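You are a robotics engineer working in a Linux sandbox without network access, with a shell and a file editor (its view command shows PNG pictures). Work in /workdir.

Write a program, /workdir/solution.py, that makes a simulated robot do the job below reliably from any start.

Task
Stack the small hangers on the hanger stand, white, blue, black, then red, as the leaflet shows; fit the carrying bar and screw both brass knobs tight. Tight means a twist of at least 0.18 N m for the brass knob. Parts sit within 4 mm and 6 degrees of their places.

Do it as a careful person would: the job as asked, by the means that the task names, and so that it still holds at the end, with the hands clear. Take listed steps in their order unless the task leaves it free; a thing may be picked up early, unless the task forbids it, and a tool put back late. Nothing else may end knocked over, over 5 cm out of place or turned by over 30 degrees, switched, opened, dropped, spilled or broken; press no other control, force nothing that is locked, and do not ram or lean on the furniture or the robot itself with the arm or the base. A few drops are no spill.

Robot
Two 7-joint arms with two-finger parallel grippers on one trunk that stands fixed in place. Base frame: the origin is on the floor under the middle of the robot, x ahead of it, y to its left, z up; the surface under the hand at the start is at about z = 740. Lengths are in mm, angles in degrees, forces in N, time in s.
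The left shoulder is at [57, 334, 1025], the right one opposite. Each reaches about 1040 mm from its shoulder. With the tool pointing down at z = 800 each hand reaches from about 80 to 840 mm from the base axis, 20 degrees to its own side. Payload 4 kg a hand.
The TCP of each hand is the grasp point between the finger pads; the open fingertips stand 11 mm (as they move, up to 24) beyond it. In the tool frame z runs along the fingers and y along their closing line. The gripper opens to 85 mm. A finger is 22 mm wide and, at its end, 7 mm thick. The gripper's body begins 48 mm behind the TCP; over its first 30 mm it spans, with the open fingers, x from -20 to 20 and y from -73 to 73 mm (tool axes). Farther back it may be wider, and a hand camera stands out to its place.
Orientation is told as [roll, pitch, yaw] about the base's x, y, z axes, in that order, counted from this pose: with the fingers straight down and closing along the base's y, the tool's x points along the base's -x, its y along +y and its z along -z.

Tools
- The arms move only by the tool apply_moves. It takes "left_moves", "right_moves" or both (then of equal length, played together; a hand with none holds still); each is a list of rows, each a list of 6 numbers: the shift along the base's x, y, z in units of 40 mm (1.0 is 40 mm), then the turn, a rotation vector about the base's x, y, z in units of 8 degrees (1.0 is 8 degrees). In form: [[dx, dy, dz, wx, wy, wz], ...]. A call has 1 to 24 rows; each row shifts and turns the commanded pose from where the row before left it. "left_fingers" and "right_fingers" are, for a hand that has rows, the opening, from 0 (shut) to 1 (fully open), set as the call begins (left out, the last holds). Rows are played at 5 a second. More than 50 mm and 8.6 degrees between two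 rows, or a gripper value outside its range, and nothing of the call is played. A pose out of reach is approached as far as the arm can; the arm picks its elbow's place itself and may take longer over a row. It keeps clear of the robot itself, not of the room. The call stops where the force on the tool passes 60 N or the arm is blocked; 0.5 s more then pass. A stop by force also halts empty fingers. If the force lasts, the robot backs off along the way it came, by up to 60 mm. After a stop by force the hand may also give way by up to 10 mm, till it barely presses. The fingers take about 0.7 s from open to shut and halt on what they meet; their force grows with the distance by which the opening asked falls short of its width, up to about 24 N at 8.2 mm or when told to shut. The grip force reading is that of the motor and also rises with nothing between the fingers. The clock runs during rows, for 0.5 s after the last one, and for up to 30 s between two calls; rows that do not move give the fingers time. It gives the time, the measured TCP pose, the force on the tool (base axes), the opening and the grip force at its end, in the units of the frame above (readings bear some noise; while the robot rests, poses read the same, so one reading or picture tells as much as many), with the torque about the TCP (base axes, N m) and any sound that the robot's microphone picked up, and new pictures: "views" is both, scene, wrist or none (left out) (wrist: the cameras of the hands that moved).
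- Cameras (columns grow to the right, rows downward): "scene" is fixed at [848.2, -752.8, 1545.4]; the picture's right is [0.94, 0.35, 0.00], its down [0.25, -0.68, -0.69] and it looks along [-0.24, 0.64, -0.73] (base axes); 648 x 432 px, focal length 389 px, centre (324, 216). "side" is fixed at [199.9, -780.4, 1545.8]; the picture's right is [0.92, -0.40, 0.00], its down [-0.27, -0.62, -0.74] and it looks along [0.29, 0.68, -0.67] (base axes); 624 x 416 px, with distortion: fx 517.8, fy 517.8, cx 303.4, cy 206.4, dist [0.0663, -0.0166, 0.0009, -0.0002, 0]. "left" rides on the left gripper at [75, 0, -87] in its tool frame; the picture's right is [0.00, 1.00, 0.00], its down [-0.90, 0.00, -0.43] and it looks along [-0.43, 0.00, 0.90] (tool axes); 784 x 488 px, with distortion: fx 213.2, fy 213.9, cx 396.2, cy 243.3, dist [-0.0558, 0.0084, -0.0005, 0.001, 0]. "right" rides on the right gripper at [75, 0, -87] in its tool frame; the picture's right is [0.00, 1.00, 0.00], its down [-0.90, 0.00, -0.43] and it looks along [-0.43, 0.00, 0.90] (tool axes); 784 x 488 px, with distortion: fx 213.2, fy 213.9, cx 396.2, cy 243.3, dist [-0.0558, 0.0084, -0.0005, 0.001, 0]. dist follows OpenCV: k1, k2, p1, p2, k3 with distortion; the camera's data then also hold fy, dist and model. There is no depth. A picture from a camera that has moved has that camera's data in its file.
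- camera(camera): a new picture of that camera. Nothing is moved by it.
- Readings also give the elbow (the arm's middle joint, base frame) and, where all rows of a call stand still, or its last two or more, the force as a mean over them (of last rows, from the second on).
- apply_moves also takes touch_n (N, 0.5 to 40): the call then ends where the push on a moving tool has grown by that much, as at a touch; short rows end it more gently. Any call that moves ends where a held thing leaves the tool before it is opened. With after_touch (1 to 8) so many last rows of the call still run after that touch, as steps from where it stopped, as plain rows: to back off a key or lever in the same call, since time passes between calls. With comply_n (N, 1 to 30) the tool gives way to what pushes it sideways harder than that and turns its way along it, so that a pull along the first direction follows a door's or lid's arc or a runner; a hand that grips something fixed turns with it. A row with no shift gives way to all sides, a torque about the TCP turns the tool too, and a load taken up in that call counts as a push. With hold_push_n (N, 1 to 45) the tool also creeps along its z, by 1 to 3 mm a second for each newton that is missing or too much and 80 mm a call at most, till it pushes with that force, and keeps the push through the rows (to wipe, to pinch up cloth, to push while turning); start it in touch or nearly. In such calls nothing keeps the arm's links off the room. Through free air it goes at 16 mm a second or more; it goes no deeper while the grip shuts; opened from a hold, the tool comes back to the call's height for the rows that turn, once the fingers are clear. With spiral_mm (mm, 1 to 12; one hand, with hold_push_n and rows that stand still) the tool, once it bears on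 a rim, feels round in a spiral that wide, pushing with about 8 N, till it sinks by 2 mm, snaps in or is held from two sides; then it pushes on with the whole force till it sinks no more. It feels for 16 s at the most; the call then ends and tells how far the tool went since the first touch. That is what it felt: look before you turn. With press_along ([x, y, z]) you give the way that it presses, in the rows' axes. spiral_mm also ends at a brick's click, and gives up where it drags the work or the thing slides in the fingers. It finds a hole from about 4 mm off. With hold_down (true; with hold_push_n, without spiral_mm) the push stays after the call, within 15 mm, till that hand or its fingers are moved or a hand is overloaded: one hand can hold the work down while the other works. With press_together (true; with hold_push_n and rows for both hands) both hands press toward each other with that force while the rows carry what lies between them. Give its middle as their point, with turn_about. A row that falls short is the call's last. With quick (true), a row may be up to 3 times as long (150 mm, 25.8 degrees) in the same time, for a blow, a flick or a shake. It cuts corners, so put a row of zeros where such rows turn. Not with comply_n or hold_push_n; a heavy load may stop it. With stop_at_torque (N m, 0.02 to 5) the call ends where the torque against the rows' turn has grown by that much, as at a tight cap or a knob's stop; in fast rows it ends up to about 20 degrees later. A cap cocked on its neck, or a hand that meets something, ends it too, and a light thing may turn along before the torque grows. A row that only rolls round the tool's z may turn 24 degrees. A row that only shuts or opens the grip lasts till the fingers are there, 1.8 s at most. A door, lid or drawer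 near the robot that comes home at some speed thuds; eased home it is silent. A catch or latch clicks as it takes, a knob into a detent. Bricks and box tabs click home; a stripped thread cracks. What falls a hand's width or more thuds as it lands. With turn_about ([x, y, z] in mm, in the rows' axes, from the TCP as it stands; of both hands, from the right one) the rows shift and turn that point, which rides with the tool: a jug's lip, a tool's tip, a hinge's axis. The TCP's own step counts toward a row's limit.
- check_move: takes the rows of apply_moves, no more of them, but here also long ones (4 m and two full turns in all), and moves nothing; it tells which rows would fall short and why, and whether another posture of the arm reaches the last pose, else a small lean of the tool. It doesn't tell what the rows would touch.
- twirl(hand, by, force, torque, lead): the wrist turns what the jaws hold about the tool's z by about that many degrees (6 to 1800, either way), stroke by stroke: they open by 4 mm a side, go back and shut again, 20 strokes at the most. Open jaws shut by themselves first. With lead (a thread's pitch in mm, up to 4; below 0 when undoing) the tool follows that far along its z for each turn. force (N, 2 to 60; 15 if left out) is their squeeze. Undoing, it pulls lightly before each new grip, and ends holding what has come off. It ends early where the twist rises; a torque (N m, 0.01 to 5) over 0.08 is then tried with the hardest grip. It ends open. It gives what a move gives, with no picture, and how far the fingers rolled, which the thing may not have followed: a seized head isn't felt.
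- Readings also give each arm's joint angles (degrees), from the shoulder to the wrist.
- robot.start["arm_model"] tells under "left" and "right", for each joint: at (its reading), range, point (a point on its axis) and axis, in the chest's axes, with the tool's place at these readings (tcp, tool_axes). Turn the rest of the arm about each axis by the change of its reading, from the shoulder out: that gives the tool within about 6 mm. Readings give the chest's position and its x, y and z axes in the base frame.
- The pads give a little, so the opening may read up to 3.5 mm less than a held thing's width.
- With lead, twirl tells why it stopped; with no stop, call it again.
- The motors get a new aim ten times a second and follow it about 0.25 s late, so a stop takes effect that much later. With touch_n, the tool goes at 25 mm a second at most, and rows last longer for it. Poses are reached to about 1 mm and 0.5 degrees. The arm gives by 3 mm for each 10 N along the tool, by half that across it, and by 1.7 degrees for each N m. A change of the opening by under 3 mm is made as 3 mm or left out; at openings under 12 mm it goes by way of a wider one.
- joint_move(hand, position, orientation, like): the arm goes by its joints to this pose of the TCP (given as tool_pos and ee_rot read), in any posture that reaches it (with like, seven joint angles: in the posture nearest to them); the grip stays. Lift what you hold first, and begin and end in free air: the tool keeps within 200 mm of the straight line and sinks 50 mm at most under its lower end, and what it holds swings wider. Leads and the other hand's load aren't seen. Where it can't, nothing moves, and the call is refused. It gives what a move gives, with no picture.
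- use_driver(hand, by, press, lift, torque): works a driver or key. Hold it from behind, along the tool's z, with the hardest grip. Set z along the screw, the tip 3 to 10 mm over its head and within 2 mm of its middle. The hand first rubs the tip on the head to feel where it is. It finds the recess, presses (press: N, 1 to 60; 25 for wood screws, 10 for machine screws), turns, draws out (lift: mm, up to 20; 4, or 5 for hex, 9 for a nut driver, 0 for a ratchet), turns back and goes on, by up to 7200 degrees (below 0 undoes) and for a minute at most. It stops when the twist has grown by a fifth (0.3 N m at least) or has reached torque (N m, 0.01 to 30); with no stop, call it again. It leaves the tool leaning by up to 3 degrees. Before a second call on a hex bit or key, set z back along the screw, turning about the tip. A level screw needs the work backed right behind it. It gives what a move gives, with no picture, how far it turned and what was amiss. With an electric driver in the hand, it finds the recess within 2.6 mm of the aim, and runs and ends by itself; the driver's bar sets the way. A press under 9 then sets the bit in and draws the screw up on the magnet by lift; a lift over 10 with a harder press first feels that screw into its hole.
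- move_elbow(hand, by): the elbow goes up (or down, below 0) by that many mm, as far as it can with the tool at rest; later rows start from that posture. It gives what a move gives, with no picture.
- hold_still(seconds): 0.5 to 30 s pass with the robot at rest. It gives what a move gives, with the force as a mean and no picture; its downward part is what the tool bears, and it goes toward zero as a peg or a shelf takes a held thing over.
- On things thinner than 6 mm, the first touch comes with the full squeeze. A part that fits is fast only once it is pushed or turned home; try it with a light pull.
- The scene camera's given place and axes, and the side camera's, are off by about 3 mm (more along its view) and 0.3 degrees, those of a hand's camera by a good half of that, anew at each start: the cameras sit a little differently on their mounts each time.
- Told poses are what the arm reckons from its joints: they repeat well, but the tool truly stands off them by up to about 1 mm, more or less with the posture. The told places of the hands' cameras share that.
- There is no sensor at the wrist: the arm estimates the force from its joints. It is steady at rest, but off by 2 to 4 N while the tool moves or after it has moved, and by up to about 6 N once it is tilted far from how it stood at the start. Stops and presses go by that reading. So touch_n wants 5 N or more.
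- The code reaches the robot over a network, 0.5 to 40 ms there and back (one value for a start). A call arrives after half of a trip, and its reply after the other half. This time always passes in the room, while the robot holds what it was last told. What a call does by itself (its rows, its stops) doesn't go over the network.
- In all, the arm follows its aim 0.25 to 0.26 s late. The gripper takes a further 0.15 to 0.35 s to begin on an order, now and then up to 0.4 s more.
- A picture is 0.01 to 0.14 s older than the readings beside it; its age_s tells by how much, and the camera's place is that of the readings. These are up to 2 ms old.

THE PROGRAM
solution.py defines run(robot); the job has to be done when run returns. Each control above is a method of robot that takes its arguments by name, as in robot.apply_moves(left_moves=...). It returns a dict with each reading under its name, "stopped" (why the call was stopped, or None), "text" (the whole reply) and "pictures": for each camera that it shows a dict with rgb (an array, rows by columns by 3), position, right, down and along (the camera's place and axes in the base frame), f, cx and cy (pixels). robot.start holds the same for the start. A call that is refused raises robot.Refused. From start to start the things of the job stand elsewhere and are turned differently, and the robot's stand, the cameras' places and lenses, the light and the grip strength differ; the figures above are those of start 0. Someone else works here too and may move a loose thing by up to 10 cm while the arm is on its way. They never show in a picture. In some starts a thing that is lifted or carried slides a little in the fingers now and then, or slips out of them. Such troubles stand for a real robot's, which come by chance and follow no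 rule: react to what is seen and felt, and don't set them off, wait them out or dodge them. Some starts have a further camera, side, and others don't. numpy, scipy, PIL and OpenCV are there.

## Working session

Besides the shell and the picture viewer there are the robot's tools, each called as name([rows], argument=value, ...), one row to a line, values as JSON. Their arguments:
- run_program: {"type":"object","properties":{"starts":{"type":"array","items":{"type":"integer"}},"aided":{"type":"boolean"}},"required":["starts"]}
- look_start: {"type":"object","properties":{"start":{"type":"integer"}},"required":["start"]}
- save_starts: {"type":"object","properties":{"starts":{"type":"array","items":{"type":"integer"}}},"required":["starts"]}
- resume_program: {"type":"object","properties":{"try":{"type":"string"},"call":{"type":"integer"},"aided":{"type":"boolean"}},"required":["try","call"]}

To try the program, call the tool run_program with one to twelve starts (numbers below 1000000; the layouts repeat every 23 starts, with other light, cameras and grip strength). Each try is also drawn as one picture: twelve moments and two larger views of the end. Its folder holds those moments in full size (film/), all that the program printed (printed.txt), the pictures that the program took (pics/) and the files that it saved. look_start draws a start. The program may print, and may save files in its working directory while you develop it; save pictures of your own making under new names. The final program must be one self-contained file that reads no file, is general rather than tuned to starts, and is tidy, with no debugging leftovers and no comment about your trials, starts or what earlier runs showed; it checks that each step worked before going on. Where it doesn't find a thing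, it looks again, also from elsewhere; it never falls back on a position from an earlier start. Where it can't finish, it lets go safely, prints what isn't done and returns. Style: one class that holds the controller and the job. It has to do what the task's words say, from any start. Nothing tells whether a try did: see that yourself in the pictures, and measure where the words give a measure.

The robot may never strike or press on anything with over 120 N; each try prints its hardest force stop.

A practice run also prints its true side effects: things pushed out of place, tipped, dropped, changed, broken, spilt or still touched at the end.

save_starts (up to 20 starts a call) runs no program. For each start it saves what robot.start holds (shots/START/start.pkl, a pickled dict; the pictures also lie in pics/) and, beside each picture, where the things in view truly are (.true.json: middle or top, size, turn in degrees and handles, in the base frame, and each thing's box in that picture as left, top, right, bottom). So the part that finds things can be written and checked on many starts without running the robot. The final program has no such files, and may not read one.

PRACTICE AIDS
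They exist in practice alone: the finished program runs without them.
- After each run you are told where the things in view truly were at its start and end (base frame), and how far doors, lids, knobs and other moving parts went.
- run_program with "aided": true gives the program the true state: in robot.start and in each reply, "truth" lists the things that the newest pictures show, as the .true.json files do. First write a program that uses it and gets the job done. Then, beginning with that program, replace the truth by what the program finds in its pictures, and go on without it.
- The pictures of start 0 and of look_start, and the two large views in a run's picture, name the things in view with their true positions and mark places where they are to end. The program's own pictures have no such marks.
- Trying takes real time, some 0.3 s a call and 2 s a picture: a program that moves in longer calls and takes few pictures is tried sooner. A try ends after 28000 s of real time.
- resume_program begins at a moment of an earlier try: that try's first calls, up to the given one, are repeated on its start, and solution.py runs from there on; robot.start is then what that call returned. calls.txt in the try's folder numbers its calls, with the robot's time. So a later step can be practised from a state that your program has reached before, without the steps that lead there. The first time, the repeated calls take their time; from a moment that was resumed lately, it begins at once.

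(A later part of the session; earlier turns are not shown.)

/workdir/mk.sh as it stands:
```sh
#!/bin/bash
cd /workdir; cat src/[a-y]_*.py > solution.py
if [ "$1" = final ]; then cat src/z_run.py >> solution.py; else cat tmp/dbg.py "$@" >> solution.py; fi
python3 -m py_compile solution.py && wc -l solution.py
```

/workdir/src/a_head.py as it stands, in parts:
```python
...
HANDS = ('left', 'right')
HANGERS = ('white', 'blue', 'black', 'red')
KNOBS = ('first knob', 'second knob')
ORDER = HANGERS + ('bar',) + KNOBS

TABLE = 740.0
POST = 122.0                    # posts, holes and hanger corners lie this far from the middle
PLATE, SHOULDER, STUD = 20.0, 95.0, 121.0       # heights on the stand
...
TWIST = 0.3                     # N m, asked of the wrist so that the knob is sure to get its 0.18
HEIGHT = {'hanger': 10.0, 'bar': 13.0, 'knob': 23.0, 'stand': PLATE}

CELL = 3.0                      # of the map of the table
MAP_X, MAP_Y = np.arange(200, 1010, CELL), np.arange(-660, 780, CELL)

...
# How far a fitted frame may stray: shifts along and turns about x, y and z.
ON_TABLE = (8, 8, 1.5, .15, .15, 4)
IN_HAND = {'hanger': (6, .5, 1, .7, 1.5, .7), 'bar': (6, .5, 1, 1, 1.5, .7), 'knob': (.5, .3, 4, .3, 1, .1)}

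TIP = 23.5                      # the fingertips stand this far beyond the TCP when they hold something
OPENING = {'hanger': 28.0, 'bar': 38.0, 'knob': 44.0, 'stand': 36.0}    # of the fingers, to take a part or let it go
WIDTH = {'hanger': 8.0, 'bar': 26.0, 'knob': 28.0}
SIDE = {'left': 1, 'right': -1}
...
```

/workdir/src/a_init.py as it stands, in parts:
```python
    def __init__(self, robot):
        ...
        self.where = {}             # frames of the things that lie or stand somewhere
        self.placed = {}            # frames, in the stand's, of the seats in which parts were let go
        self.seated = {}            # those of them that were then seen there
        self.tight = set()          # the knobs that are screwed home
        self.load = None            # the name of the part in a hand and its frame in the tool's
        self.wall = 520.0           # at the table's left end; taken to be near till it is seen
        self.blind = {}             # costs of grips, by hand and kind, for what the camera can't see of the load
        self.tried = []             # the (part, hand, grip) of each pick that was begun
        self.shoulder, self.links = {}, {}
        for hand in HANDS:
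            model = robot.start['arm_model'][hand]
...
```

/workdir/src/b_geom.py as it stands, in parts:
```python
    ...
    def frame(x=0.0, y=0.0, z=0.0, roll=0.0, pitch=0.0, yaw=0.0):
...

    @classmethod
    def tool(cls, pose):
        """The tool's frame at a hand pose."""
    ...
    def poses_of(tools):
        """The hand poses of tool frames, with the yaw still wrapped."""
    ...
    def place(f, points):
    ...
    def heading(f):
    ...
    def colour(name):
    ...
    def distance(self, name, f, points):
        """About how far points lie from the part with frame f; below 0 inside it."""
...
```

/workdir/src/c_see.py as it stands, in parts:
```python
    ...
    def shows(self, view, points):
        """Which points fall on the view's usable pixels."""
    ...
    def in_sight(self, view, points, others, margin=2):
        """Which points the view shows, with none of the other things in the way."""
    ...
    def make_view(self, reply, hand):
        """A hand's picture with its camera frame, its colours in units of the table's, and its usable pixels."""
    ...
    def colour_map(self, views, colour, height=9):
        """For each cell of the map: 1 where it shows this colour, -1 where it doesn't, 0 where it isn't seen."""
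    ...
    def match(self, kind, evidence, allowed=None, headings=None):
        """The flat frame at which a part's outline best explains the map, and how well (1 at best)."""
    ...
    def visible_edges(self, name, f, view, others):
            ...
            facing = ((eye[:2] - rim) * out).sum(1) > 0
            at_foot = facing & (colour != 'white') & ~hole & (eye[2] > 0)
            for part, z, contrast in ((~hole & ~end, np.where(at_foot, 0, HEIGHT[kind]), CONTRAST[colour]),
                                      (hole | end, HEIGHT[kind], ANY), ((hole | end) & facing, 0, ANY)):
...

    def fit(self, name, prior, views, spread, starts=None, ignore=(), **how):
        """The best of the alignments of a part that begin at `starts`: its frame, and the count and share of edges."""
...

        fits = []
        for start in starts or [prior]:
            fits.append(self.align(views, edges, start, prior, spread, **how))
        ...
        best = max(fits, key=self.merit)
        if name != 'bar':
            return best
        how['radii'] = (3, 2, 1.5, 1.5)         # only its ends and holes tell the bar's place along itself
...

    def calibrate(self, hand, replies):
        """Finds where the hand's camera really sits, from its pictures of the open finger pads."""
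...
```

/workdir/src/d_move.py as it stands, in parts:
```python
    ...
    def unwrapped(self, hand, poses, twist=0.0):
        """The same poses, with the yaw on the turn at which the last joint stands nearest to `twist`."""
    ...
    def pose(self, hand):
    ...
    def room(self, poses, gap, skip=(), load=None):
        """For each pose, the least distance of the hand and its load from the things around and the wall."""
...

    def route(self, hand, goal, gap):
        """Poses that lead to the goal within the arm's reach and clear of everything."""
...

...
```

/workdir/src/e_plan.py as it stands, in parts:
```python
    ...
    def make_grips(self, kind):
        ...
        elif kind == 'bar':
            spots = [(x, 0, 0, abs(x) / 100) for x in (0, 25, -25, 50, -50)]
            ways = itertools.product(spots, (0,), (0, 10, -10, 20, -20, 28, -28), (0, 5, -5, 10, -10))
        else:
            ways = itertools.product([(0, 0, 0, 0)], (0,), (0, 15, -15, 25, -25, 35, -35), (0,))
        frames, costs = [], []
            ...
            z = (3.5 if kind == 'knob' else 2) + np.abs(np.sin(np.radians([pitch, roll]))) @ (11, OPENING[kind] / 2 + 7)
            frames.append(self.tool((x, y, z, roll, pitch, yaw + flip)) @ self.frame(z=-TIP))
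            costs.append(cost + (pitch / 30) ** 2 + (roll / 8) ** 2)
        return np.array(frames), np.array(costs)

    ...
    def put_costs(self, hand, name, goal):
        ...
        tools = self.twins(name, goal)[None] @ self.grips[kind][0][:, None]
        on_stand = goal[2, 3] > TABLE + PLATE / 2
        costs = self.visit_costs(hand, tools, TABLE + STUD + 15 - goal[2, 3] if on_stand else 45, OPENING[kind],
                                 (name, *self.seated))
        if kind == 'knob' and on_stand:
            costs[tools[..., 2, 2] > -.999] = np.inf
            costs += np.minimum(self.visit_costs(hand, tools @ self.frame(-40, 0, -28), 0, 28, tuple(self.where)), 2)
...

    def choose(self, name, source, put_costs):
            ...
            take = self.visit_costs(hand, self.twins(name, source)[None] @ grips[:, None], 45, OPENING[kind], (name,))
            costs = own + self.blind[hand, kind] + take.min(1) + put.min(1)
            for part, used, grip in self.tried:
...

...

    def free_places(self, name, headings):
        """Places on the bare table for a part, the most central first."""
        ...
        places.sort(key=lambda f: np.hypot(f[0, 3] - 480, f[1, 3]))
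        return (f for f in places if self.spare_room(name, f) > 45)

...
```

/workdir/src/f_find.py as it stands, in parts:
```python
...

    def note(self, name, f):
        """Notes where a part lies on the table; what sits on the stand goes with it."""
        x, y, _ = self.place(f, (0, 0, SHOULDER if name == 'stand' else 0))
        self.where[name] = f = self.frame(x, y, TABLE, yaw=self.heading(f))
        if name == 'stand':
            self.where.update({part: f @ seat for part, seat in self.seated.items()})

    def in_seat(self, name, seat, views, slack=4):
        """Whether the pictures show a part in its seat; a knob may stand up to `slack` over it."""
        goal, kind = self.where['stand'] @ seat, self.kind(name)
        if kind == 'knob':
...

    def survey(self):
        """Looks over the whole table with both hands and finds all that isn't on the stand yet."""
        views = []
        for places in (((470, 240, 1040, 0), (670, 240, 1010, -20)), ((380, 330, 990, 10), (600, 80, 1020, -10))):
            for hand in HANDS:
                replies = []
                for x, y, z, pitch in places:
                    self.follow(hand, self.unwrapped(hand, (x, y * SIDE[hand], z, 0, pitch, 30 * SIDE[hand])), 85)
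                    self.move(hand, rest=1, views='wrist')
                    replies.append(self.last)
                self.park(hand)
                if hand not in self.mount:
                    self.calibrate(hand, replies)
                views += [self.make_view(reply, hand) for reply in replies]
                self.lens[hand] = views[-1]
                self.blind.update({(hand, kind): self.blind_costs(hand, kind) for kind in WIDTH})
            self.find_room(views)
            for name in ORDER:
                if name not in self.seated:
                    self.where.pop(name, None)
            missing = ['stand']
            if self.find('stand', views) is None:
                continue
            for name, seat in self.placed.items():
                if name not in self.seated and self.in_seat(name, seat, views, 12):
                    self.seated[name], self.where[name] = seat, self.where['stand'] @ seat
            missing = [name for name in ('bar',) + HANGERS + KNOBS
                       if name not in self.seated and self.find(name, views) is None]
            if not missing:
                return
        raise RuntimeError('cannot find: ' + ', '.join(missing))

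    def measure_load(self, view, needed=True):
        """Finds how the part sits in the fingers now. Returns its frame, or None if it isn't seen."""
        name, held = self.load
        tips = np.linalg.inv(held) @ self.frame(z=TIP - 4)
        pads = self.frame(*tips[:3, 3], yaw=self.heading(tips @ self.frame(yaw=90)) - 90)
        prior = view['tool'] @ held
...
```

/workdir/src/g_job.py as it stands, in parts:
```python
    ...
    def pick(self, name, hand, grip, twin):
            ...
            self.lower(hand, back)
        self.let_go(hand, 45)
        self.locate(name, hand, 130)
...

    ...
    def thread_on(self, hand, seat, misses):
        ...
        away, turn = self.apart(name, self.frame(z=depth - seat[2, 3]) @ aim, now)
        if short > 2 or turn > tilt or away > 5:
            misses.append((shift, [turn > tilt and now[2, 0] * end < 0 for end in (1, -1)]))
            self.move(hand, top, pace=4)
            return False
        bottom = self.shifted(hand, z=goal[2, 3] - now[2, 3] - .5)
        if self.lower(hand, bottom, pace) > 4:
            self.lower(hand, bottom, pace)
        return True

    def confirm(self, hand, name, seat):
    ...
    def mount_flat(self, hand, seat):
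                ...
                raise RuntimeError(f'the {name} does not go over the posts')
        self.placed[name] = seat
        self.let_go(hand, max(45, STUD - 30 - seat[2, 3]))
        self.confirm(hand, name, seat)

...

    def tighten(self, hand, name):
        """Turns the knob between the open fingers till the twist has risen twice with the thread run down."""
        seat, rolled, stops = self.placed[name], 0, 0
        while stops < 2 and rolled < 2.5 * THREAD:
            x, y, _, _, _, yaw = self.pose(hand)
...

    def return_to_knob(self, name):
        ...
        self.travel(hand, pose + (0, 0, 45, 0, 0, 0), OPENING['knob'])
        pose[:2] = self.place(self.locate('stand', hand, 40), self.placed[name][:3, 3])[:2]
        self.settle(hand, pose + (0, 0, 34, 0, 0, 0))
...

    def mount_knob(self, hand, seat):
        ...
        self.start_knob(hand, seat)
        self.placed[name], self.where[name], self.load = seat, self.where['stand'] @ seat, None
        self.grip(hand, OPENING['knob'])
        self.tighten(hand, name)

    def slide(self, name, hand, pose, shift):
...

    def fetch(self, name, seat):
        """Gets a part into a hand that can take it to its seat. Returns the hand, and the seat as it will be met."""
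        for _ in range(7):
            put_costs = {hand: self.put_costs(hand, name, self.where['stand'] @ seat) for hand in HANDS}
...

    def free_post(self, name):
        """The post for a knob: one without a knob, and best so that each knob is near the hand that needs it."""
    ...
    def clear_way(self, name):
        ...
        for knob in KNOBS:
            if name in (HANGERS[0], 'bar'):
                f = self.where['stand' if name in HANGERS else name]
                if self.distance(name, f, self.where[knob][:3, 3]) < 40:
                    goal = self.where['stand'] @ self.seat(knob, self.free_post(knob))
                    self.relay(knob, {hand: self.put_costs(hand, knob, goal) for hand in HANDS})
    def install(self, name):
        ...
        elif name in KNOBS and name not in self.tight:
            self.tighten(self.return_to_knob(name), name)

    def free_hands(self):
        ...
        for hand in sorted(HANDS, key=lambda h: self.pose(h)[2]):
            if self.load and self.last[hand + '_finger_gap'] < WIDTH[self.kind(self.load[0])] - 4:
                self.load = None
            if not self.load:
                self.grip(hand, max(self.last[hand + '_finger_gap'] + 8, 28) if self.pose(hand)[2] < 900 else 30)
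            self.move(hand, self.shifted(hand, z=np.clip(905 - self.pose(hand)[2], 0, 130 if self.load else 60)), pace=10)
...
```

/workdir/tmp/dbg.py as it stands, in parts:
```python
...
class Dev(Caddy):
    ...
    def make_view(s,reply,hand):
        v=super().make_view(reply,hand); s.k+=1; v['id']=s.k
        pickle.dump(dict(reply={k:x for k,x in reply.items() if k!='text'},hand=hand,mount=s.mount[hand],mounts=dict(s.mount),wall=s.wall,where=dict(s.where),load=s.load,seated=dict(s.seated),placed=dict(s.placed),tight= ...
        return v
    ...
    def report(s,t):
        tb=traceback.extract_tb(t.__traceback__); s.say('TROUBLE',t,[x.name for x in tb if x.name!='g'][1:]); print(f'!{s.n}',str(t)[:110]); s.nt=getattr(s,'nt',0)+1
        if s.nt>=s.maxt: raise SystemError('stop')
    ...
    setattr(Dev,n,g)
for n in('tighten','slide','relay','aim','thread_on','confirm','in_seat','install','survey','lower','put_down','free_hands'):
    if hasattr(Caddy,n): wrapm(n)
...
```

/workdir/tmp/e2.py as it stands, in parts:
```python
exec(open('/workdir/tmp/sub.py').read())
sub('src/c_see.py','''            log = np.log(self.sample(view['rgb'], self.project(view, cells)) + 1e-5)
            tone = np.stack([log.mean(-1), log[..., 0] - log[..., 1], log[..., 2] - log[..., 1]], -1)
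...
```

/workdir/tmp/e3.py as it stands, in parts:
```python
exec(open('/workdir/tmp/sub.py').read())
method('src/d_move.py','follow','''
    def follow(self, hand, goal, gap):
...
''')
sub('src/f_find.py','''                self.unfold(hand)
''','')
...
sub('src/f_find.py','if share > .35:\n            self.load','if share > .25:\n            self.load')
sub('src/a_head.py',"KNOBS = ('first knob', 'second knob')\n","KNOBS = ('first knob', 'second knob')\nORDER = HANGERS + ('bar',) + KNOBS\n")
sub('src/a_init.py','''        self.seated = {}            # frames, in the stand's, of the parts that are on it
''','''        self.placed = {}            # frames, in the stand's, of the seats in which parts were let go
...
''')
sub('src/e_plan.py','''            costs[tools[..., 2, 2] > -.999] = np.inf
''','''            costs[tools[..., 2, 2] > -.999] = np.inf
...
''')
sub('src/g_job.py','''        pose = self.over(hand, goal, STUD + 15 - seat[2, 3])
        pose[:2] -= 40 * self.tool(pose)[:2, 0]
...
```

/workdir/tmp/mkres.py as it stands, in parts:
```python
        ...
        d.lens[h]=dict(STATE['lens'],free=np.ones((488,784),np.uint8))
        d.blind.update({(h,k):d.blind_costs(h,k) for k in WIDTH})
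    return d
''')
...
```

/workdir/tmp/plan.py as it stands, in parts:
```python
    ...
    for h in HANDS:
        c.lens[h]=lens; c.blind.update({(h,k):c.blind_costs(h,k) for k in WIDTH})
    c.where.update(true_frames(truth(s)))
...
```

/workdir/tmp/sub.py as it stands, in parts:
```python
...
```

```bash
cd /workdir; cat > tmp/x.py <<'E'
exec(open('/workdir/tmp/sub.py').read())
# ---- constants
sub('src/a_head.py',"ON_TABLE = (8, 8, 1.5, .15, .15, 4)\n","ON_TABLE, TIPPED, PROPPED = (8, 8, 1.5, .15, .15, 4), (8, 8, 1, 3, 3, 15), (10, 10, 15, 8, 8, 6)\n")
sub('src/a_head.py',"HEIGHT = {'hanger': 10.0, 'bar': 13.0, 'knob': 23.0, 'stand': PLATE}\n",
"""HEIGHT = {'hanger': 10.0, 'bar': 13.0, 'knob': 23.0, 'stand': PLATE}
MIDDLE = {'hanger': (0, 40, 5), 'bar': (0, 0, 6.5), 'knob': (0, 0, 11)}
KNOB_LIES = {0: 11.0, 47: 14.0, 85: 13.5, 180: 12.0}       # the leans at which a knob can rest, and its middle's height
""")
sub('src/a_init.py',"        self.blind = {}             # costs of grips, by hand and kind, for what the camera can't see of the load\n","")
sub('src/a_init.py',"        self.shoulder, self.links = {}, {}\n","        self.setbacks = []          # the part that was due each time something went wrong\n        self.shoulder, self.links = {}, {}\n")
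# ---- seeing
sub('src/c_see.py',"""            at_foot = facing & (colour != 'white') & ~hole & (eye[2] > 0)
""","""            at_foot = (facing & (colour != 'white')) == (eye[2] > 0)
""")
sub('src/c_see.py',"""        fits = []
        for start in starts or [prior]:""","""        how.setdefault('pivot', self.level_pivot(name, prior))
        fits = []
        for start in starts or [prior]:""")
sub('src/b_geom.py',"""    @classmethod
    def make_shapes(cls):""","""    def level_pivot(self, name, f):
        \"\"\"The frame, in a part's, that sits at its middle and is level when the part is at f.\"\"\"
        pivot = self.frame(*MIDDLE.get(self.kind(name), ()))
        pivot[:3, :3] = f[:3, :3].T @ self.frame(yaw=self.heading(f))[:3, :3]
        return pivot

    def knob_at(self, place, lean, yaw):
        \"\"\"The frame of a knob that rests at a place with this lean toward the heading `yaw`.\"\"\"
        return self.frame(*place[:2, 3], place[2, 3] + KNOB_LIES[lean], 0, lean, yaw) @ self.frame(z=-KNOB_LIES[0])

    @classmethod
    def make_shapes(cls):""")
sub('src/d_move.py',"""        self.move(hand, rest=1, views='wrist')
        self.lens[hand] =""","""        self.move(hand, rest=1, views='wrist')
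        if self.load and not self.holds(hand):
            raise RuntimeError(f'the {self.load[0]} has left the hand')
        self.lens[hand] =""")
sub('src/d_move.py',"""    def route(self, hand, goal, gap):""","""    def holds(self, hand):
        return self.load is not None and self.last[hand + '_finger_gap'] > WIDTH[self.kind(self.load[0])] - 4

    def route(self, hand, goal, gap):""")
# ---- planning
method('src/e_plan.py','blind_costs','')
sub('src/e_plan.py',"own + self.blind[hand, kind] + take.min(1)","own + take.min(1)")
sub('src/e_plan.py',"""            spots = [(x, 0, 0, abs(x) / 100) for x in (0, 25, -25, 50, -50)]
            ways = itertools.product(spots, (0,), (0, 10""","""            spots = [(x, 0, 0, abs(x) / 60) for x in (0, 25, -25, -35, -45, 50, -55)]
            ways = itertools.product(spots, (0,), (0, 10""")
sub('src/e_plan.py',"(0, 15, -15, 25, -25, 35, -35), (0,))","(0, 15, -15, 25, -25, 35, -35, 45, -45, 90, -90, 135, -135), (0,))")
sub('src/e_plan.py',"""            frames.append(self.tool((x, y, z, roll, pitch, yaw + flip)) @ self.frame(z=-TIP))
            costs.append(cost + (pitch / 30) ** 2 + (roll / 8) ** 2)
""","""            z, deeper = (min(z, 11.3), 6 if abs(pitch) == 90 else 0)
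            frames.append(self.tool((x, y, z, roll, pitch, yaw + flip)) @ self.frame(z=deeper - TIP))
            costs.append(cost + (min(abs(pitch), 45) / 30) ** 2 + (roll / 8) ** 2)
""")
sub('src/e_plan.py',"""        if kind == 'knob' and on_stand:
""","""        if kind == 'bar' and on_stand:      # the end under the camera has to be in the picture
            ends = np.linalg.inv(self.grips[kind][0])[:, :3] @ (-POST - 21, 0, HEIGHT[kind], 1)
            costs[~self.shows(dict(self.lens[hand], frame=self.mount[hand]), ends)] = np.inf
        if kind == 'knob' and on_stand:
""")
# ---- finding
method('src/f_find.py','find','''
    def find(self, name, views, reach=np.inf, fallen=False):
        """Looks for a part within `reach` of where it was. Notes and returns its frame, or None."""
        kind, known = self.kind(name), self.where.get(name)
        cells = self.cells(5)
        allowed = np.float32((cells[..., 1] < self.wall) & (cells[..., 1] > -560))
        if known is not None:
            away = np.linalg.norm(cells[..., :2] - known[:2, 3], axis=-1)
            allowed *= (away < reach) * (1 - np.minimum(away, 200) / 2000)
        for other in (KNOBS if kind == 'knob' else ()) + ('leaflet',):
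            if other != name and other in self.where:
                allowed *= self.distance(other, self.where[other], cells) > 5
        bare = self.distance('stand', self.where['stand'], cells) > 5 if name == 'bar' else 1
        top = [name, *(part for part in self.seated if part in HANGERS and name == 'stand')][-1]
        height = round(self.seated[top][2, 3]) + 9 if top != name else 9
        rough, score = self.match(self.kind(top), self.colour_map(views, self.colour(top), height), allowed * bare)
        fits = [self.fit(name, f, views, ON_TABLE) for f in (known, rough if score > .25 else None) if f is not None]
        best = max(fits, key=self.merit, default=(None, 0, 0))
        if fallen and (kind == 'knob' or best[2] < .8):
            best = max(best, *self.fallen_fits(name, views, allowed), key=self.merit)
        f, count, share = best
        if share < .45 or count < (12 if kind == 'knob' else 50):
            return None
        self.note(name, f)
        return self.where[name]

    def fallen_fits(self, name, views, allowed):
        """Fits of a part that may have tipped over or landed on something, marked down against a level one."""
        kind = self.kind(name)
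        matches = [(*self.match(kind, self.colour_map(views, self.colour(name), rise + 9), allowed), rise)
                   for rise in (0, 20, 45, 70, 108)]
        matches.sort(key=lambda match: -match[1])
        for rough, _, rise in matches[:2 if kind == 'knob' else 3]:
            rough = self.frame(z=rise) @ rough
            if kind == 'knob':
                starts = [self.knob_at(rough, lean, yaw) for lean in KNOB_LIES for yaw in range(0, 360 if lean % 180 else 1, 40)]
                fits = [self.fit(name, f, views, np.add(TIPPED, (0, 0, 8 * (rise > 0), 0, 0, 0))) for f in starts]
            else:
                pivot = self.frame(*MIDDLE[kind])
                tilts = itertools.product((0, -12, 12) if kind == 'hanger' else (0, 90), (0, -12, 12))
                starts = [rough @ pivot @ self.frame(0, 0, 0, *tilt) @ np.linalg.inv(pivot) for tilt in tilts]
                starts = [self.fit(name, f, views, PROPPED, radii=(10, 8, 6, 5, 4, 3, 2, 1.5), along=False) for f in starts]
                fits = [self.fit(name, max(starts, key=self.merit)[0], views, PROPPED)]
            yield from ((f, count * .93, share) for f, count, share in fits)

    def examine(self, name):
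        """Looks at a part from close by and from three sides, to learn how it has come to lie."""
        middle = self.place(self.where[name], MIDDLE[self.kind(name)])
        hand, views = min(HANDS, key=lambda h: np.linalg.norm(middle - self.shoulder[h])), []
        others = {other: f for other, f in self.where.items() if other != name}
        for side in (60, 180, 300):
            ways = np.array(list(itertools.product((0, -30, 30), (95, 50, 0), (145, 185, 240), (0, -20, 20), range(0, 360, 30))))
            turn, out, high, pitch, yaw = ways.T
            eyes = np.c_[out * np.cos(np.radians(side + turn)), out * np.sin(np.radians(side + turn)), high]
            tools = np.array([self.tool((0, 0, 0, 0, *tilt)) for tilt in zip(pitch, yaw)])
            tools[:, :3, 3] = middle + eyes * (1 if name in KNOBS else 1.35) - tools[:, :3, :3] @ self.mount[hand][:3, 3]
            poses = self.unwrapped(hand, self.poses_of(tools))
            strain, facing = self.strain(hand, poses), -((tools @ self.mount[hand])[:, :3, 2] * eyes).sum(1) / np.hypot(out, high)
            costs = (np.abs(turn) + np.abs(pitch) + high - out) / 100 + strain - 2 * facing
            for i in np.argsort(costs):
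                view = dict(self.lens[hand], frame=tools[i] @ self.mount[hand])
                if (strain[i] < 1 and facing[i] > .75 and self.room(poses[i:i + 1], 85)[0] > 16
                        and self.in_sight(view, middle + (0, 0, 15) * np.eye(3)[2:], others)[0]):
                    self.travel(hand, poses[i], 85)
                    views.append(self.look(hand))
                    break
        if not views or self.find(name, views, 70, True) is None:
            raise RuntimeError(f'the {name} cannot be made out')
''')
sub('src/c_see.py',"def fit(self, name, prior, views, spread, starts=None, ignore=(), **how):","def fit(self, name, prior, views, spread, starts=None, ignore=(), along=True, **how):")
sub('src/c_see.py',"        if name != 'bar':\n","        if name != 'bar' or not along:\n")
method('src/f_find.py','note','''
    def note(self, name, f):
        """Notes where a part lies, as flat on the table if it nearly is; what sits on the stand goes with it."""
        if name == 'stand' or self.lean(f) < (15 if name in KNOBS else 2) and f[2, 3] < TABLE + 5:
            spot = np.array(MIDDLE.get(self.kind(name), (0, 0, SHOULDER)))
            f = self.frame(*self.place(f, spot)[:2], TABLE, yaw=self.heading(f)) @ self.frame(*-spot[:2])
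        self.where[name] = f
        if name == 'stand':
            self.where.update({part: f @ seat for part, seat in self.seated.items()})
''')
method('src/f_find.py','survey','''
    def survey(self):
        """Looks over the whole table with both hands and finds the stand and all that isn't on it yet."""
        views = []
        for places in (((470, 240, 1040, 0), (670, 240, 1010, -20)), ((380, 330, 990, 10), (600, 80, 1020, -10))):
            for hand in HANDS:
                replies = []
                for x, y, z, pitch in places:
                    self.follow(hand, self.unwrapped(hand, (x, y * SIDE[hand], z, 0, pitch, 30 * SIDE[hand])), 85)
                    self.move(hand, rest=1, views='wrist')
                    replies.append(self.last)
                self.park(hand)
                if hand not in self.mount:
                    self.calibrate(hand, replies)
                views += [self.make_view(reply, hand) for reply in replies]
                self.lens[hand] = views[-1]
            self.find_room(views)
            self.where = {name: f for name, f in self.where.items() if name in self.seated or name not in ORDER}
            missing = ['stand']
            if self.find('stand', views) is not None:
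                self.check_seat(self.undone()[0], views)
                missing = [name for name in ('bar',) + HANGERS + KNOBS if name not in self.seated
                           and self.find(name, views, fallen=name in self.setbacks[-1:]) is None]
            if not missing:
                return
        if 'stand' in missing or self.undone()[0] in missing:
            raise RuntimeError('cannot find: ' + ', '.join(missing))

    def check_seat(self, name, views):
        """Takes a part as seated if it came to lie in its seat when something went wrong."""
        if name in self.setbacks and name not in self.seated:
            for seat in [self.seat(name, post) for post in (self.free_posts() if name in KNOBS else (1,))]:
                if (self.in_seat(name, seat, views, 12) if name in KNOBS
                        else sum(self.in_seat(name, seat, [view]) for view in views) >= len(views) / 2):
                    self.seated[name], self.where[name] = seat, self.where['stand'] @ seat
                    return
''')
# ---- job
sub('src/a_init.py',"""        self.placed = {}            # frames, in the stand's, of the seats in which parts were let go
        self.seated = {}            # those of them that were then seen there
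""","""        self.seated = {}            # frames, in the stand's, of the parts that were seen in their seats
""")
sub('src/g_job.py',"""        self.placed[name] = seat
        self.let_go""","""        self.let_go""")
sub('src/g_job.py',"""    def tighten(self, hand, name):""","""    def tighten(self, hand, name, seat):""")
sub('src/g_job.py',"        seat, rolled, stops = self.placed[name], 0, 0\n","        rolled, stops = 0, 0\n")
sub('src/g_job.py',"self.placed[name][:3, 3])[:2]","self.seated[name][:3, 3])[:2]")
sub('src/g_job.py',"""        self.placed[name], self.where[name], self.load = seat, self.where['stand'] @ seat, None
        self.grip(hand, OPENING['knob'])
        self.tighten(hand, name)
""","""        self.where[name], self.load = self.where['stand'] @ seat, None
        self.grip(hand, OPENING['knob'])
        self.tighten(hand, name, seat)
""")
sub('src/g_job.py',"self.tighten(self.return_to_knob(name), name)","self.tighten(self.return_to_knob(name), name, self.seated[name])")
sub('src/g_job.py',"""        if short > 2 or turn > tilt or away > 5:
            misses.append((shift, [turn > tilt and now[2, 0] * end < 0 for end in (1, -1)]))
            self.move(hand, top, pace=4)
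            return False
        bottom = self.shifted(hand, z=goal[2, 3] - now[2, 3] - .5)
        if self.lower(hand, bottom, pace) > 4:
            self.lower(hand, bottom, pace)
        return True
""","""        if short <= 2 and turn <= tilt and away <= 5:
            beyond = self.shifted(hand, z=goal[2, 3] - now[2, 3] - 8)
            for _ in range(2):
                short = self.lower(hand, beyond, 2.5)
                if 2 < short < 12:
                    return True
        misses.append((shift, [turn > tilt and now[2, 0] * end < 0 for end in (1, -1)]))
        self.move(hand, top, pace=4)
        return False
""")
sub('src/g_job.py',"""    def fetch(self, name, seat):
        \"\"\"Gets a part into a hand that can take it to its seat. Returns the hand, and the seat as it will be met.\"\"\"
""","""    def set_upright(self, name):
        \"\"\"Turns a knob that has tipped over back onto its foot, if need be by way of its side.\"\"\"
        for _ in range(6):
            self.examine(name)
            if self.lean(self.where[name]) < 20:
                return
            goals = [self.knob_at(place, lean, yaw) for place in itertools.islice(self.free_places(name, [0], 90), 0, 16, 4)
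                     for lean, yaw in ((0, 0), (85, 90), (85, -90))]
            plans = [self.choose(name, self.where[name], {h: self.put_costs(h, name, goal) for h in HANDS}) for goal in goals]
            plan, goal = min(zip(plans, goals), key=lambda option: option[0][0] + self.lean(option[1]) / 15)
            if plan[0] < np.inf and self.pick(name, *plan[1:4]):
                self.put_down(plan[1], self.twins(name, goal)[plan[4]])
        raise RuntimeError(f'the {name} could not be set upright')

    def fetch(self, name, seat):
        \"\"\"Gets a part into a hand that can take it to its seat. Returns the hand, and the seat as it will be met.\"\"\"
""")
sub('src/e_plan.py',"def free_places(self, name, headings):","def free_places(self, name, headings, margin=45):")
sub('src/e_plan.py',"self.spare_room(name, f) > 45)","self.spare_room(name, f) > margin)")
sub('src/e_plan.py',"on_stand = goal[2, 3] > TABLE + PLATE / 2","on_stand = goal[2, 3] > TABLE + PLATE - 2")
method('src/g_job.py','free_post','''
    def free_posts(self):
        taken = [np.sign(self.seated[knob][0, 3]) for knob in KNOBS if knob in self.seated]
        return [post for post in (1, -1) if post not in taken]

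    def seat_for(self, name):
        """A part's seat; for a knob one that is free, and best so that each knob is near the hand that needs it."""
        stand = self.where['stand']
        toward = (self.where[name] - self.where.get(KNOBS[name == KNOBS[0]], stand))[1, 3] * stand[1, 0]
        return self.seat(name, max(self.free_posts(), key=lambda post: post * toward))
''')
sub('src/g_job.py',"""            if name in (HANGERS[0], 'bar'):
""","""            if name in (HANGERS[0], 'bar') and knob in self.where:
""")
sub('src/g_job.py',"self.seat(knob, self.free_post(knob))","self.seat_for(knob)")
sub('src/g_job.py',"""        if name not in self.seated:
            self.bring_stand()
            self.clear_way(name)
            hand, seat = self.fetch(name, self.seat(name, self.free_post(name) if name in KNOBS else 1))
""","""        if name not in self.where:
            self.survey()
        if name not in self.seated:
            if name in KNOBS and self.setbacks:
                self.set_upright(name)
            elif self.lean(self.where[name]) > 0 or self.where[name][2, 3] > TABLE:
                self.examine(name)
            self.bring_stand()
            self.clear_way(name)
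            hand, seat = self.fetch(name, self.seat_for(name))
""")
sub('src/g_job.py',"""            if self.load and self.last[hand + '_finger_gap'] < WIDTH[self.kind(self.load[0])] - 4:
                self.load = None
            if not self.load:
""","""            if not self.holds(hand):
                self.load = None
""")
method('src/g_job.py','run','''
    def withdraw(self):
        """Leaves the hands empty and clear; a load that can't be carried off is set down where it is."""
        for last_resort in (False, False, True):
            try:
                hand = min(HANDS, key=lambda h: self.pose(h)[2])
                if last_resort and self.holds(hand):
                    self.lower(hand, self.shifted(hand, z=TABLE + TIP - self.pose(hand)[2]))
                    self.let_go(hand, 60)
                return self.free_hands()
            except (RuntimeError, self.robot.Refused) as trouble:
                self.report(trouble)

    def undone(self):
        return [name for name in ORDER if name not in (self.tight if name in KNOBS else self.seated)]

    def report(self, trouble):
        print(f'At {self.last["time"]:.0f} s: {trouble}.')

    def run(self):
        """Does the job, and after a setback looks things over and takes it up again."""
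        while self.undone() and self.setbacks.count(self.undone()[0]) < TRIES:
            try:
                if self.setbacks:
                    self.free_hands()
                self.survey()
                for name in self.undone():
                    self.install(name)
            except (RuntimeError, self.robot.Refused) as trouble:
                self.report(trouble)
                self.setbacks.append(self.undone()[0])
        self.withdraw()
        print('Not done: ' + ', '.join(self.undone()) if self.undone() else 'All parts are seated and both knobs are tight.')
''')
sub('src/a_head.py',"ORDER = HANGERS + ('bar',) + KNOBS\n","ORDER = HANGERS + ('bar',) + KNOBS\nTRIES = 7                       # for each part\n")
sub('tmp/dbg.py',"placed=dict(s.placed),","setbacks=list(s.setbacks),")
sub('tmp/dbg.py',"'free_hands'):","'free_hands','examine','set_upright'):")
sub('tmp/plan.py',"; c.blind.update({(h,k):c.blind_costs(h,k) for k in WIDTH})","")
sub('tmp/mkres.py',"        d.blind.update({(h,k):d.blind_costs(h,k) for k in WIDTH})\n","")
E
python3 tmp/x.py; ./mk.sh; (python3 tmp/plan.py 0 1 2 3 4 5 6 7 8 9 10 11 > tmp/o1.txt 2>&1 &  python3 tmp/plan.py 12 13 14 15 16 17 18 19 20 21 22 > tmp/o2.txt 2>&1; wait); cat tmp/o1.txt tmp/o2.txt | sed -E 's/ +/ /g' | awk -F'|' '{s=$1; sub(/ w.*/,"",s); o=""; for(i=1;i<=NF;i++) if ($i ~ /bar|FAIL|PUT|Err/) o=o "|" $i; print s o}' | cut -c1-230
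```

```text
1449 solution.py
Traceback (most recent call last):
 File "/workdir/tmp/plan.py", line 27, in <module>
 for n in HANGERS+('bar',)+KNOBS: c.install(n)| for n in HANGERS+('bar',)+KNOBS: c.install(n)
 ~~~~~~~~~^^^
 File "<string>", line 1320, in install
 File "<string>", line 853, in examine
 File "<string>", line 626, in travel
 File "<string>", line 658, in park
 File "<string>", line 632, in follow
 File "<string>", line 613, in route
 File "<string>", line 602, in in_reach
AttributeError: 'R' object has no attribute 'check_move'|AttributeError: 'R' object has no attribute 'check_move'
Traceback (most recent call last):
 File "/workdir/tmp/plan.py", line 27, in <module>
 for n in HANGERS+('bar',)+KNOBS: c.install(n)| for n in HANGERS+('bar',)+KNOBS: c.install(n)
 ~~~~~~~~~^^^
 File "<string>", line 1320, in install
 File "<string>", line 853, in examine
 File "<string>", line 626, in travel
 File "<string>", line 658, in park
 File "<string>", line 632, in follow
 File "<string>", line 613, in route
 File "<string>", line 602, in in_reach
AttributeError: 'R' object has no attribute 'check_move'|AttributeError: 'R' object has no attribute 'check_move'
```

```bash
cd /workdir; cat > tmp/x.py <<'E'
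exec(open('/workdir/tmp/sub.py').read())
sub('src/g_job.py',"self.lean(self.where[name]) > 0 or self.where[name][2, 3] > TABLE:","self.lean(self.where[name]) > 1 or self.where[name][2, 3] > TABLE + 1:")
E
python3 tmp/x.py; ./mk.sh; cat > tmp/pl.sh <<'E'
#!/bin/bash
cd /workdir; (python3 tmp/plan.py 0 1 2 3 4 5 6 7 8 9 10 11 > tmp/o1.txt 2>&1 &  python3 tmp/plan.py 12 13 14 15 16 17 18 19 20 21 22 > tmp/o2.txt 2>&1; wait); cat tmp/o1.txt tmp/o2.txt | sed -E 's/ +/ /g' | awk -F'|' '{s=$1; sub(/ w.*/,"",s); o=""; for(i=1;i<=NF;i++) if ($i ~ /bar|FAIL|PUT|Err/) o=o "|" $i; print s o}' | cut -c1-230
E
chmod +x tmp/pl.sh; tmp/pl.sh
```

```text
1449 solution.py
<string>:710: UserWarning: Gimbal lock detected. Setting third angle to zero since it is not possible to uniquely determine all angles.
<string>:717: UserWarning: Gimbal lock detected. Setting third angle to zero since it is not possible to uniquely determine all angles.
<string>:725: UserWarning: Gimbal lock detected. Setting third angle to zero since it is not possible to uniquely determine all angles.
0| bar 2.3 r 0,0 r10 p20 y0 | PUT [420. 0.] 
1| bar 1.3 l 0,0 r-5 p20 y0 
2| bar 1.0 l -25,0 r5 p-10 y-0 
3| PUT [460. 0.] | bar 2.5 l 0,0 r-10 p20 y-0 
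4| bar 3.3 r -45,0 r-10 p-28 y0 
5| bar 1.8 r -45,0 r5 p20 y-0 
6| SLIDE bar l [816. 72. 779. 0. -30. -60.] by [-69. -98.] | bar 0.8 r 0,0 r5 p20 y-0 
7| PUT [460. 0.] | SLIDE bar l [862. 74. 779. -0. -30. -45.] by [-86. 123.] | bar 1.0 l 0,0 r-5 p20 y0 
8| bar 3.3 l 0,0 r-10 p20 y-0 
9| bar 0.8 l 0,0 r0 p20 y0 | PUT [460. 0.] 
10| bar 3.4 r -55,0 r-5 p-28 y0 | PUT [460. -40.] 
11| bar 2.3 r -55,0 r-5 p-28 y0 
<string>:710: UserWarning: Gimbal lock detected. Setting third angle to zero since it is not possible to uniquely determine all angles.
<string>:717: UserWarning: Gimbal lock detected. Setting third angle to zero since it is not possible to uniquely determine all angles.
<string>:725: UserWarning: Gimbal lock detected. Setting third angle to zero since it is not possible to uniquely determine all angles.
12| PUT [460. 0.] | SLIDE bar r [ 810. -67. 779. 0. -30. -300.] by [-52. -74.] | bar 2.6 r -55,0 r0 p-28 y0 
13| bar 2.9 l 0,0 r-10 p20 y-0 
14| bar 0.9 l 0,0 r-5 p20 y0 
15| bar 2.2 l -45,0 r5 p-28 y-0 
16| bar 1.1 r -35,0 r-5 p-10 y0 
17| SLIDE bar l [851. 38. 778. 0. -40. -60.] by [-86. 123.] | bar 0.9 l 0,0 r-5 p20 y0 | PUT [460. 0.] 
18| bar 2.2 r -35,0 r-5 p-20 y-0 | PUT [460. 0.] 
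19| bar 1.2 l -35,0 r5 p-10 y-0 
20| bar 1.6 l -25,0 r-5 p20 y0 
21| SLIDE bar r [ 794. -91. 779. 0. -30. -300.] by [-34. -49.] | bar 1.6 r -55,0 r0 p-20 y0 
22| bar 1.7 r 0,0 r5 p28 y0 
```

```bash
cd /workdir; cat > tmp/x.py <<'E'
exec(open('/workdir/tmp/sub.py').read())
sub('src/e_plan.py',"45, -45, 90, -90, 135","45, -45, 85, -85, 135")
sub('src/e_plan.py',"z, deeper = (min(z, 11.3), 6 if abs(pitch) == 90 else 0)","z, deeper = min(z, 11.3), 6 * (abs(pitch) == 85)")
E
python3 tmp/x.py
cat > tmp/inj.py <<'E'

class Inj(Dev):
    maxt=16; parts=ORDER; times=1
    def __init__(s,robot):
        super().__init__(robot); s.dropped=[]; s.count=None
        s.rng=np.random.default_rng(int(abs(robot.start['left_tool_pos'][0])*10)+SEED)
    def pick(s,name,*a):
        r=super().pick(name,*a)
        s.count=int(s.rng.integers(1,SPAN)) if r and name in s.parts and s.dropped.count(name)<s.times else None
        return r
    def move(s,hand,*path,**k):
        if s.load and s.count is not None and sys._getframe(1).f_code.co_name=='follow':
            if s.count>=len(path): s.count-=len(path)
            else:
                name=s.load[0]; n=s.count; s.count=None; s.dropped.append(name)
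                if n: super().move(hand,*path[:n],pace=45)
                s.say('INJECT',name,P6(s.tool(s.pose(hand))@s.load[1]))
                try: super().move(hand,*path[n:n+4],pace=45,gap=WIDTH[s.kind(name)]+14,rest=3)
                finally: s.grip(hand,0)
                raise RuntimeError('inj '+name)
        return super().move(hand,*path,**k)
def run(robot):
    d=Inj(robot); t0=time.process_time()
    try: d.run()
    except Exception as e:
        d.say(traceback.format_exc()); print('EXC',repr(e))
    print('seated',len(d.seated),'tight',len(d.tight),'cpu',round(time.process_time()-t0))
SEED=0; SPAN=12
E
sed -i "s/print(f'!{s.n}',str(t)\[:110\]);/str(t).startswith('inj') or print(f'!{s.n}',str(t)[:90]);/" tmp/dbg.py
./mk.sh tmp/inj.py
```

```text
1477 solution.py
```

run_program(starts=[2,3,20,22,0,11], aided=true)

```text
start 2: the program ran to its end; ended at 1519 s after 730 calls; force stops 0; side effects: caddy knob0 was dropped, not set down; caddy knob1 was dropped, not set down; picture: runs/026_start2/film.png
truly, at the start (base frame, mm): hanger stand middle [638.0, 40.0, 800.0], turned -90.0 degrees; small hanger middle [411.0, -214.0, 745.0], turned 164.0 degrees; small hanger middle [734.0, 366.0, 745.0], turned -85.0 degrees; small hanger middle [426.0, 366.0, 745.0], turned -177.0 degrees; small hanger middle [771.0, -375.0, 745.0], turned -119.0 degrees; carrying bar middle [755.0, 61.0, 746.0], turned -89.0 degrees; brass knob middle [694.0, -161.0, 751.0], turned 6.0 degrees; brass knob middle [526.0, -23.0, 751.0], turned -2.0 degrees
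truly, at the end (base frame, mm): hanger stand middle [638.0, 40.0, 800.0], turned -90.0 degrees; small hanger middle [671.0, 39.0, 765.0], turned -90.0 degrees; small hanger middle [671.0, 39.0, 775.0], turned -90.0 degrees; small hanger middle [671.0, 39.0, 785.0], turned -90.0 degrees; small hanger middle [670.0, 39.0, 795.0], turned -90.0 degrees; carrying bar middle [611.0, 40.0, 841.0], turned -90.0 degrees; brass knob middle [609.0, -82.0, 859.0], turned 150.0 degrees; brass knob middle [610.0, 162.0, 859.0], turned 164.0 degrees; drying rod middle [542.0, -635.0, 763.0], turned -96.0 degrees
All parts are seated and both knobs are tight.
seated 7 tight 2 cpu 138

start 3: the program ran to its end; ended at 1536 s after 755 calls; force stops 0; side effects: caddy knob1 was dropped, not set down; caddy bar was dropped, not set down; picture: runs/026_start3/film.png
truly, at the start (base frame, mm): hanger stand middle [599.0, 137.0, 800.0], turned -88.0 degrees; small hanger middle [492.0, -204.0, 745.0], turned -14.0 degrees; small hanger middle [751.0, 466.0, 745.0], turned -91.0 degrees; small hanger middle [479.0, 526.0, 745.0], turned -51.0 degrees; small hanger middle [751.0, -226.0, 745.0], turned -90.0 degrees; carrying bar middle [810.0, 130.0, 746.0], turned -90.0 degrees; brass knob middle [730.0, 170.0, 751.0], turned 106.0 degrees; brass knob middle [446.0, 127.0, 751.0], turned 135.0 degrees
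truly, at the end (base frame, mm): hanger stand middle [598.0, 137.0, 800.0], turned -88.0 degrees; small hanger middle [632.0, 138.0, 765.0], turned -88.0 degrees; small hanger middle [631.0, 138.0, 775.0], turned -88.0 degrees; small hanger middle [632.0, 138.0, 785.0], turned -88.0 degrees; small hanger middle [631.0, 137.0, 795.0], turned -89.0 degrees; carrying bar middle [571.0, 135.0, 841.0], turned -88.0 degrees; brass knob middle [574.0, 14.0, 859.0], turned 138.0 degrees; brass knob middle [566.0, 258.0, 859.0], turned -71.0 degrees; drying rod middle [544.0, -558.0, 763.0], turned -90.0 degrees; drying rod middle [578.0, -558.0, 763.0], turned -90.0 degrees
All parts are seated and both knobs are tight.
seated 7 tight 2 cpu 126

start 20: the program ran to its end; ended at 792 s after 489 calls; force stops 0; side effects: none; picture: runs/026_start20/film.png
truly, at the start (base frame, mm): hanger stand middle [619.0, 48.0, 800.0], turned -90.0 degrees; small hanger middle [423.0, -174.0, 745.0], turned 80.0 degrees; small hanger middle [731.0, 355.0, 745.0], turned -87.0 degrees; small hanger middle [382.0, 345.0, 745.0], turned 83.0 degrees; small hanger middle [659.0, -347.0, 745.0], turned -107.0 degrees; carrying bar middle [759.0, -8.0, 746.0], turned -76.0 degrees; brass knob middle [497.0, 28.0, 751.0], turned 128.0 degrees; brass knob middle [491.0, 122.0, 751.0], turned 173.0 degrees
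truly, at the end (base frame, mm): hanger stand middle [619.0, 48.0, 800.0], turned -90.0 degrees; small hanger middle [652.0, 48.0, 765.0], turned -90.0 degrees; small hanger middle [653.0, 48.0, 775.0], turned -89.0 degrees; small hanger middle [652.0, 49.0, 785.0], turned -90.0 degrees; small hanger middle [609.0, -79.0, 797.0], turned -94.0 degrees; carrying bar middle [759.0, -8.0, 746.0], turned -76.0 degrees; brass knob middle [497.0, 28.0, 751.0], turned 128.0 degrees; brass knob middle [491.0, 122.0, 751.0], turned 173.0 degrees; drying rod middle [544.0, -658.0, 763.0], turned -90.0 degrees
!253 the red cannot be made out
!278 the red cannot be made out
!303 the red cannot be made out
!329 the red cannot be made out
!355 the red cannot be made out
!381 the red cannot be made out
Not done: red, bar, first knob, second knob
seated 3 tight 0 cpu 157

start 22: the program ran to its end; ended at 1649 s after 814 calls; force stops 0; side effects: caddy bar was dropped, not set down; caddy knob1 was dropped, not set down; caddy knob0 was dropped, not set down; picture: runs/026_start22/film.png
truly, at the start (base frame, mm): hanger stand middle [551.0, -27.0, 800.0], turned -173.0 degrees; small hanger middle [462.0, -201.0, 745.0], turned 1.0 degrees; small hanger middle [750.0, 358.0, 745.0], turned -89.0 degrees; small hanger middle [473.0, 375.0, 745.0], turned 9.0 degrees; small hanger middle [774.0, -278.0, 745.0], turned -86.0 degrees; carrying bar middle [784.0, 30.0, 746.0], turned -104.0 degrees; brass knob middle [492.0, 90.0, 751.0], turned -83.0 degrees; brass knob middle [545.0, 84.0, 751.0], turned -142.0 degrees
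truly, at the end (base frame, mm): hanger stand middle [551.0, -27.0, 800.0], turned -173.0 degrees; small hanger middle [554.0, -59.0, 765.0], turned -173.0 degrees; small hanger middle [554.0, -59.0, 775.0], turned -173.0 degrees; small hanger middle [555.0, -60.0, 785.0], turned -172.0 degrees; small hanger middle [555.0, -57.0, 795.0], turned -173.0 degrees; carrying bar middle [548.0, 2.0, 841.0], turned 8.0 degrees; brass knob middle [426.0, -15.0, 859.0], turned -121.0 degrees; brass knob middle [668.0, 17.0, 859.0], turned 95.0 degrees; drying rod middle [544.0, -658.0, 763.0], turned -90.0 degrees
All parts are seated and both knobs are tight.
seated 7 tight 2 cpu 150

start 0: the program ran to its end; ended at 1725 s after 845 calls; force stops 0; side effects: none; picture: runs/026_start0/film.png
truly, at the start (base frame, mm): hanger stand middle [556.0, 94.0, 800.0], turned -168.0 degrees; small hanger middle [435.0, -263.0, 745.0], turned -65.0 degrees; small hanger middle [751.0, 359.0, 745.0], turned -90.0 degrees; small hanger middle [522.0, 364.0, 745.0], turned -87.0 degrees; small hanger middle [696.0, -328.0, 745.0], turned -97.0 degrees; carrying bar middle [790.0, -24.0, 746.0], turned -90.0 degrees; brass knob middle [362.0, 210.0, 751.0], turned -121.0 degrees; brass knob middle [512.0, -52.0, 751.0], turned 39.0 degrees
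truly, at the end (base frame, mm): hanger stand middle [556.0, 94.0, 800.0], turned -168.0 degrees; small hanger middle [564.0, 64.0, 765.0], turned -168.0 degrees; small hanger middle [563.0, 61.0, 775.0], turned -168.0 degrees; small hanger middle [562.0, 63.0, 785.0], turned -168.0 degrees; small hanger middle [562.0, 64.0, 795.0], turned -168.0 degrees; carrying bar middle [551.0, 123.0, 841.0], turned -168.0 degrees; brass knob middle [670.0, 147.0, 859.0], turned -48.0 degrees; brass knob middle [431.0, 97.0, 859.0], turned 71.0 degrees; drying rod middle [544.0, -658.0, 763.0], turned -90.0 degrees
!556 the second knob cannot be made out
All parts are seated and both knobs are tight.
seated 7 tight 2 cpu 169

start 11: the program ran to its end; ended at 1562 s after 974 calls; force stops 0; side effects: none; picture: runs/026_start11/film.png
truly, at the start (base frame, mm): hanger stand middle [672.0, 7.0, 800.0], turned -88.0 degrees; small hanger middle [463.0, -309.0, 745.0], turned 131.0 degrees; small hanger middle [793.0, 364.0, 745.0], turned -86.0 degrees; small hanger middle [441.0, 412.0, 745.0], turned 51.0 degrees; small hanger middle [736.0, -325.0, 745.0], turned -81.0 degrees; carrying bar middle [789.0, 18.0, 746.0], turned -98.0 degrees; brass knob middle [638.0, 209.0, 751.0], turned -179.0 degrees; brass knob middle [346.0, 75.0, 751.0], turned -38.0 degrees
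truly, at the end (base frame, mm): hanger stand middle [671.0, 6.0, 800.0], turned -87.0 degrees; small hanger middle [705.0, 7.0, 765.0], turned -87.0 degrees; small hanger middle [704.0, 7.0, 775.0], turned -87.0 degrees; small hanger middle [436.0, 364.0, 745.0], turned 22.0 degrees; small hanger middle [499.0, 121.0, 745.0], turned -42.0 degrees; carrying bar middle [789.0, 18.0, 746.0], turned -98.0 degrees; brass knob middle [638.0, 209.0, 751.0], turned -178.0 degrees; brass knob middle [346.0, 75.0, 751.0], turned -38.0 degrees; drying rod middle [544.0, -658.0, 763.0], turned -90.0 degrees
!25 the right arm stopped: stopped in row 1 (right hand): the held thing left the tool; the co
!61 the right arm stopped: stopped in row 5 (right hand): the held thing left the tool; the co
!384 the red does not go over the posts
!493 the red does not go over the posts
!600 the red does not go over the posts
!709 the red does not go over the posts
!750 the right arm stopped: stopped in row 6 (right hand): the held thing left the tool; the co
!787 the right arm stopped: stopped in row 1 (right hand): the held thing left the tool; the co
Not done: red, bar, first knob, second knob
seated 3 tight 0 cpu 217
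```

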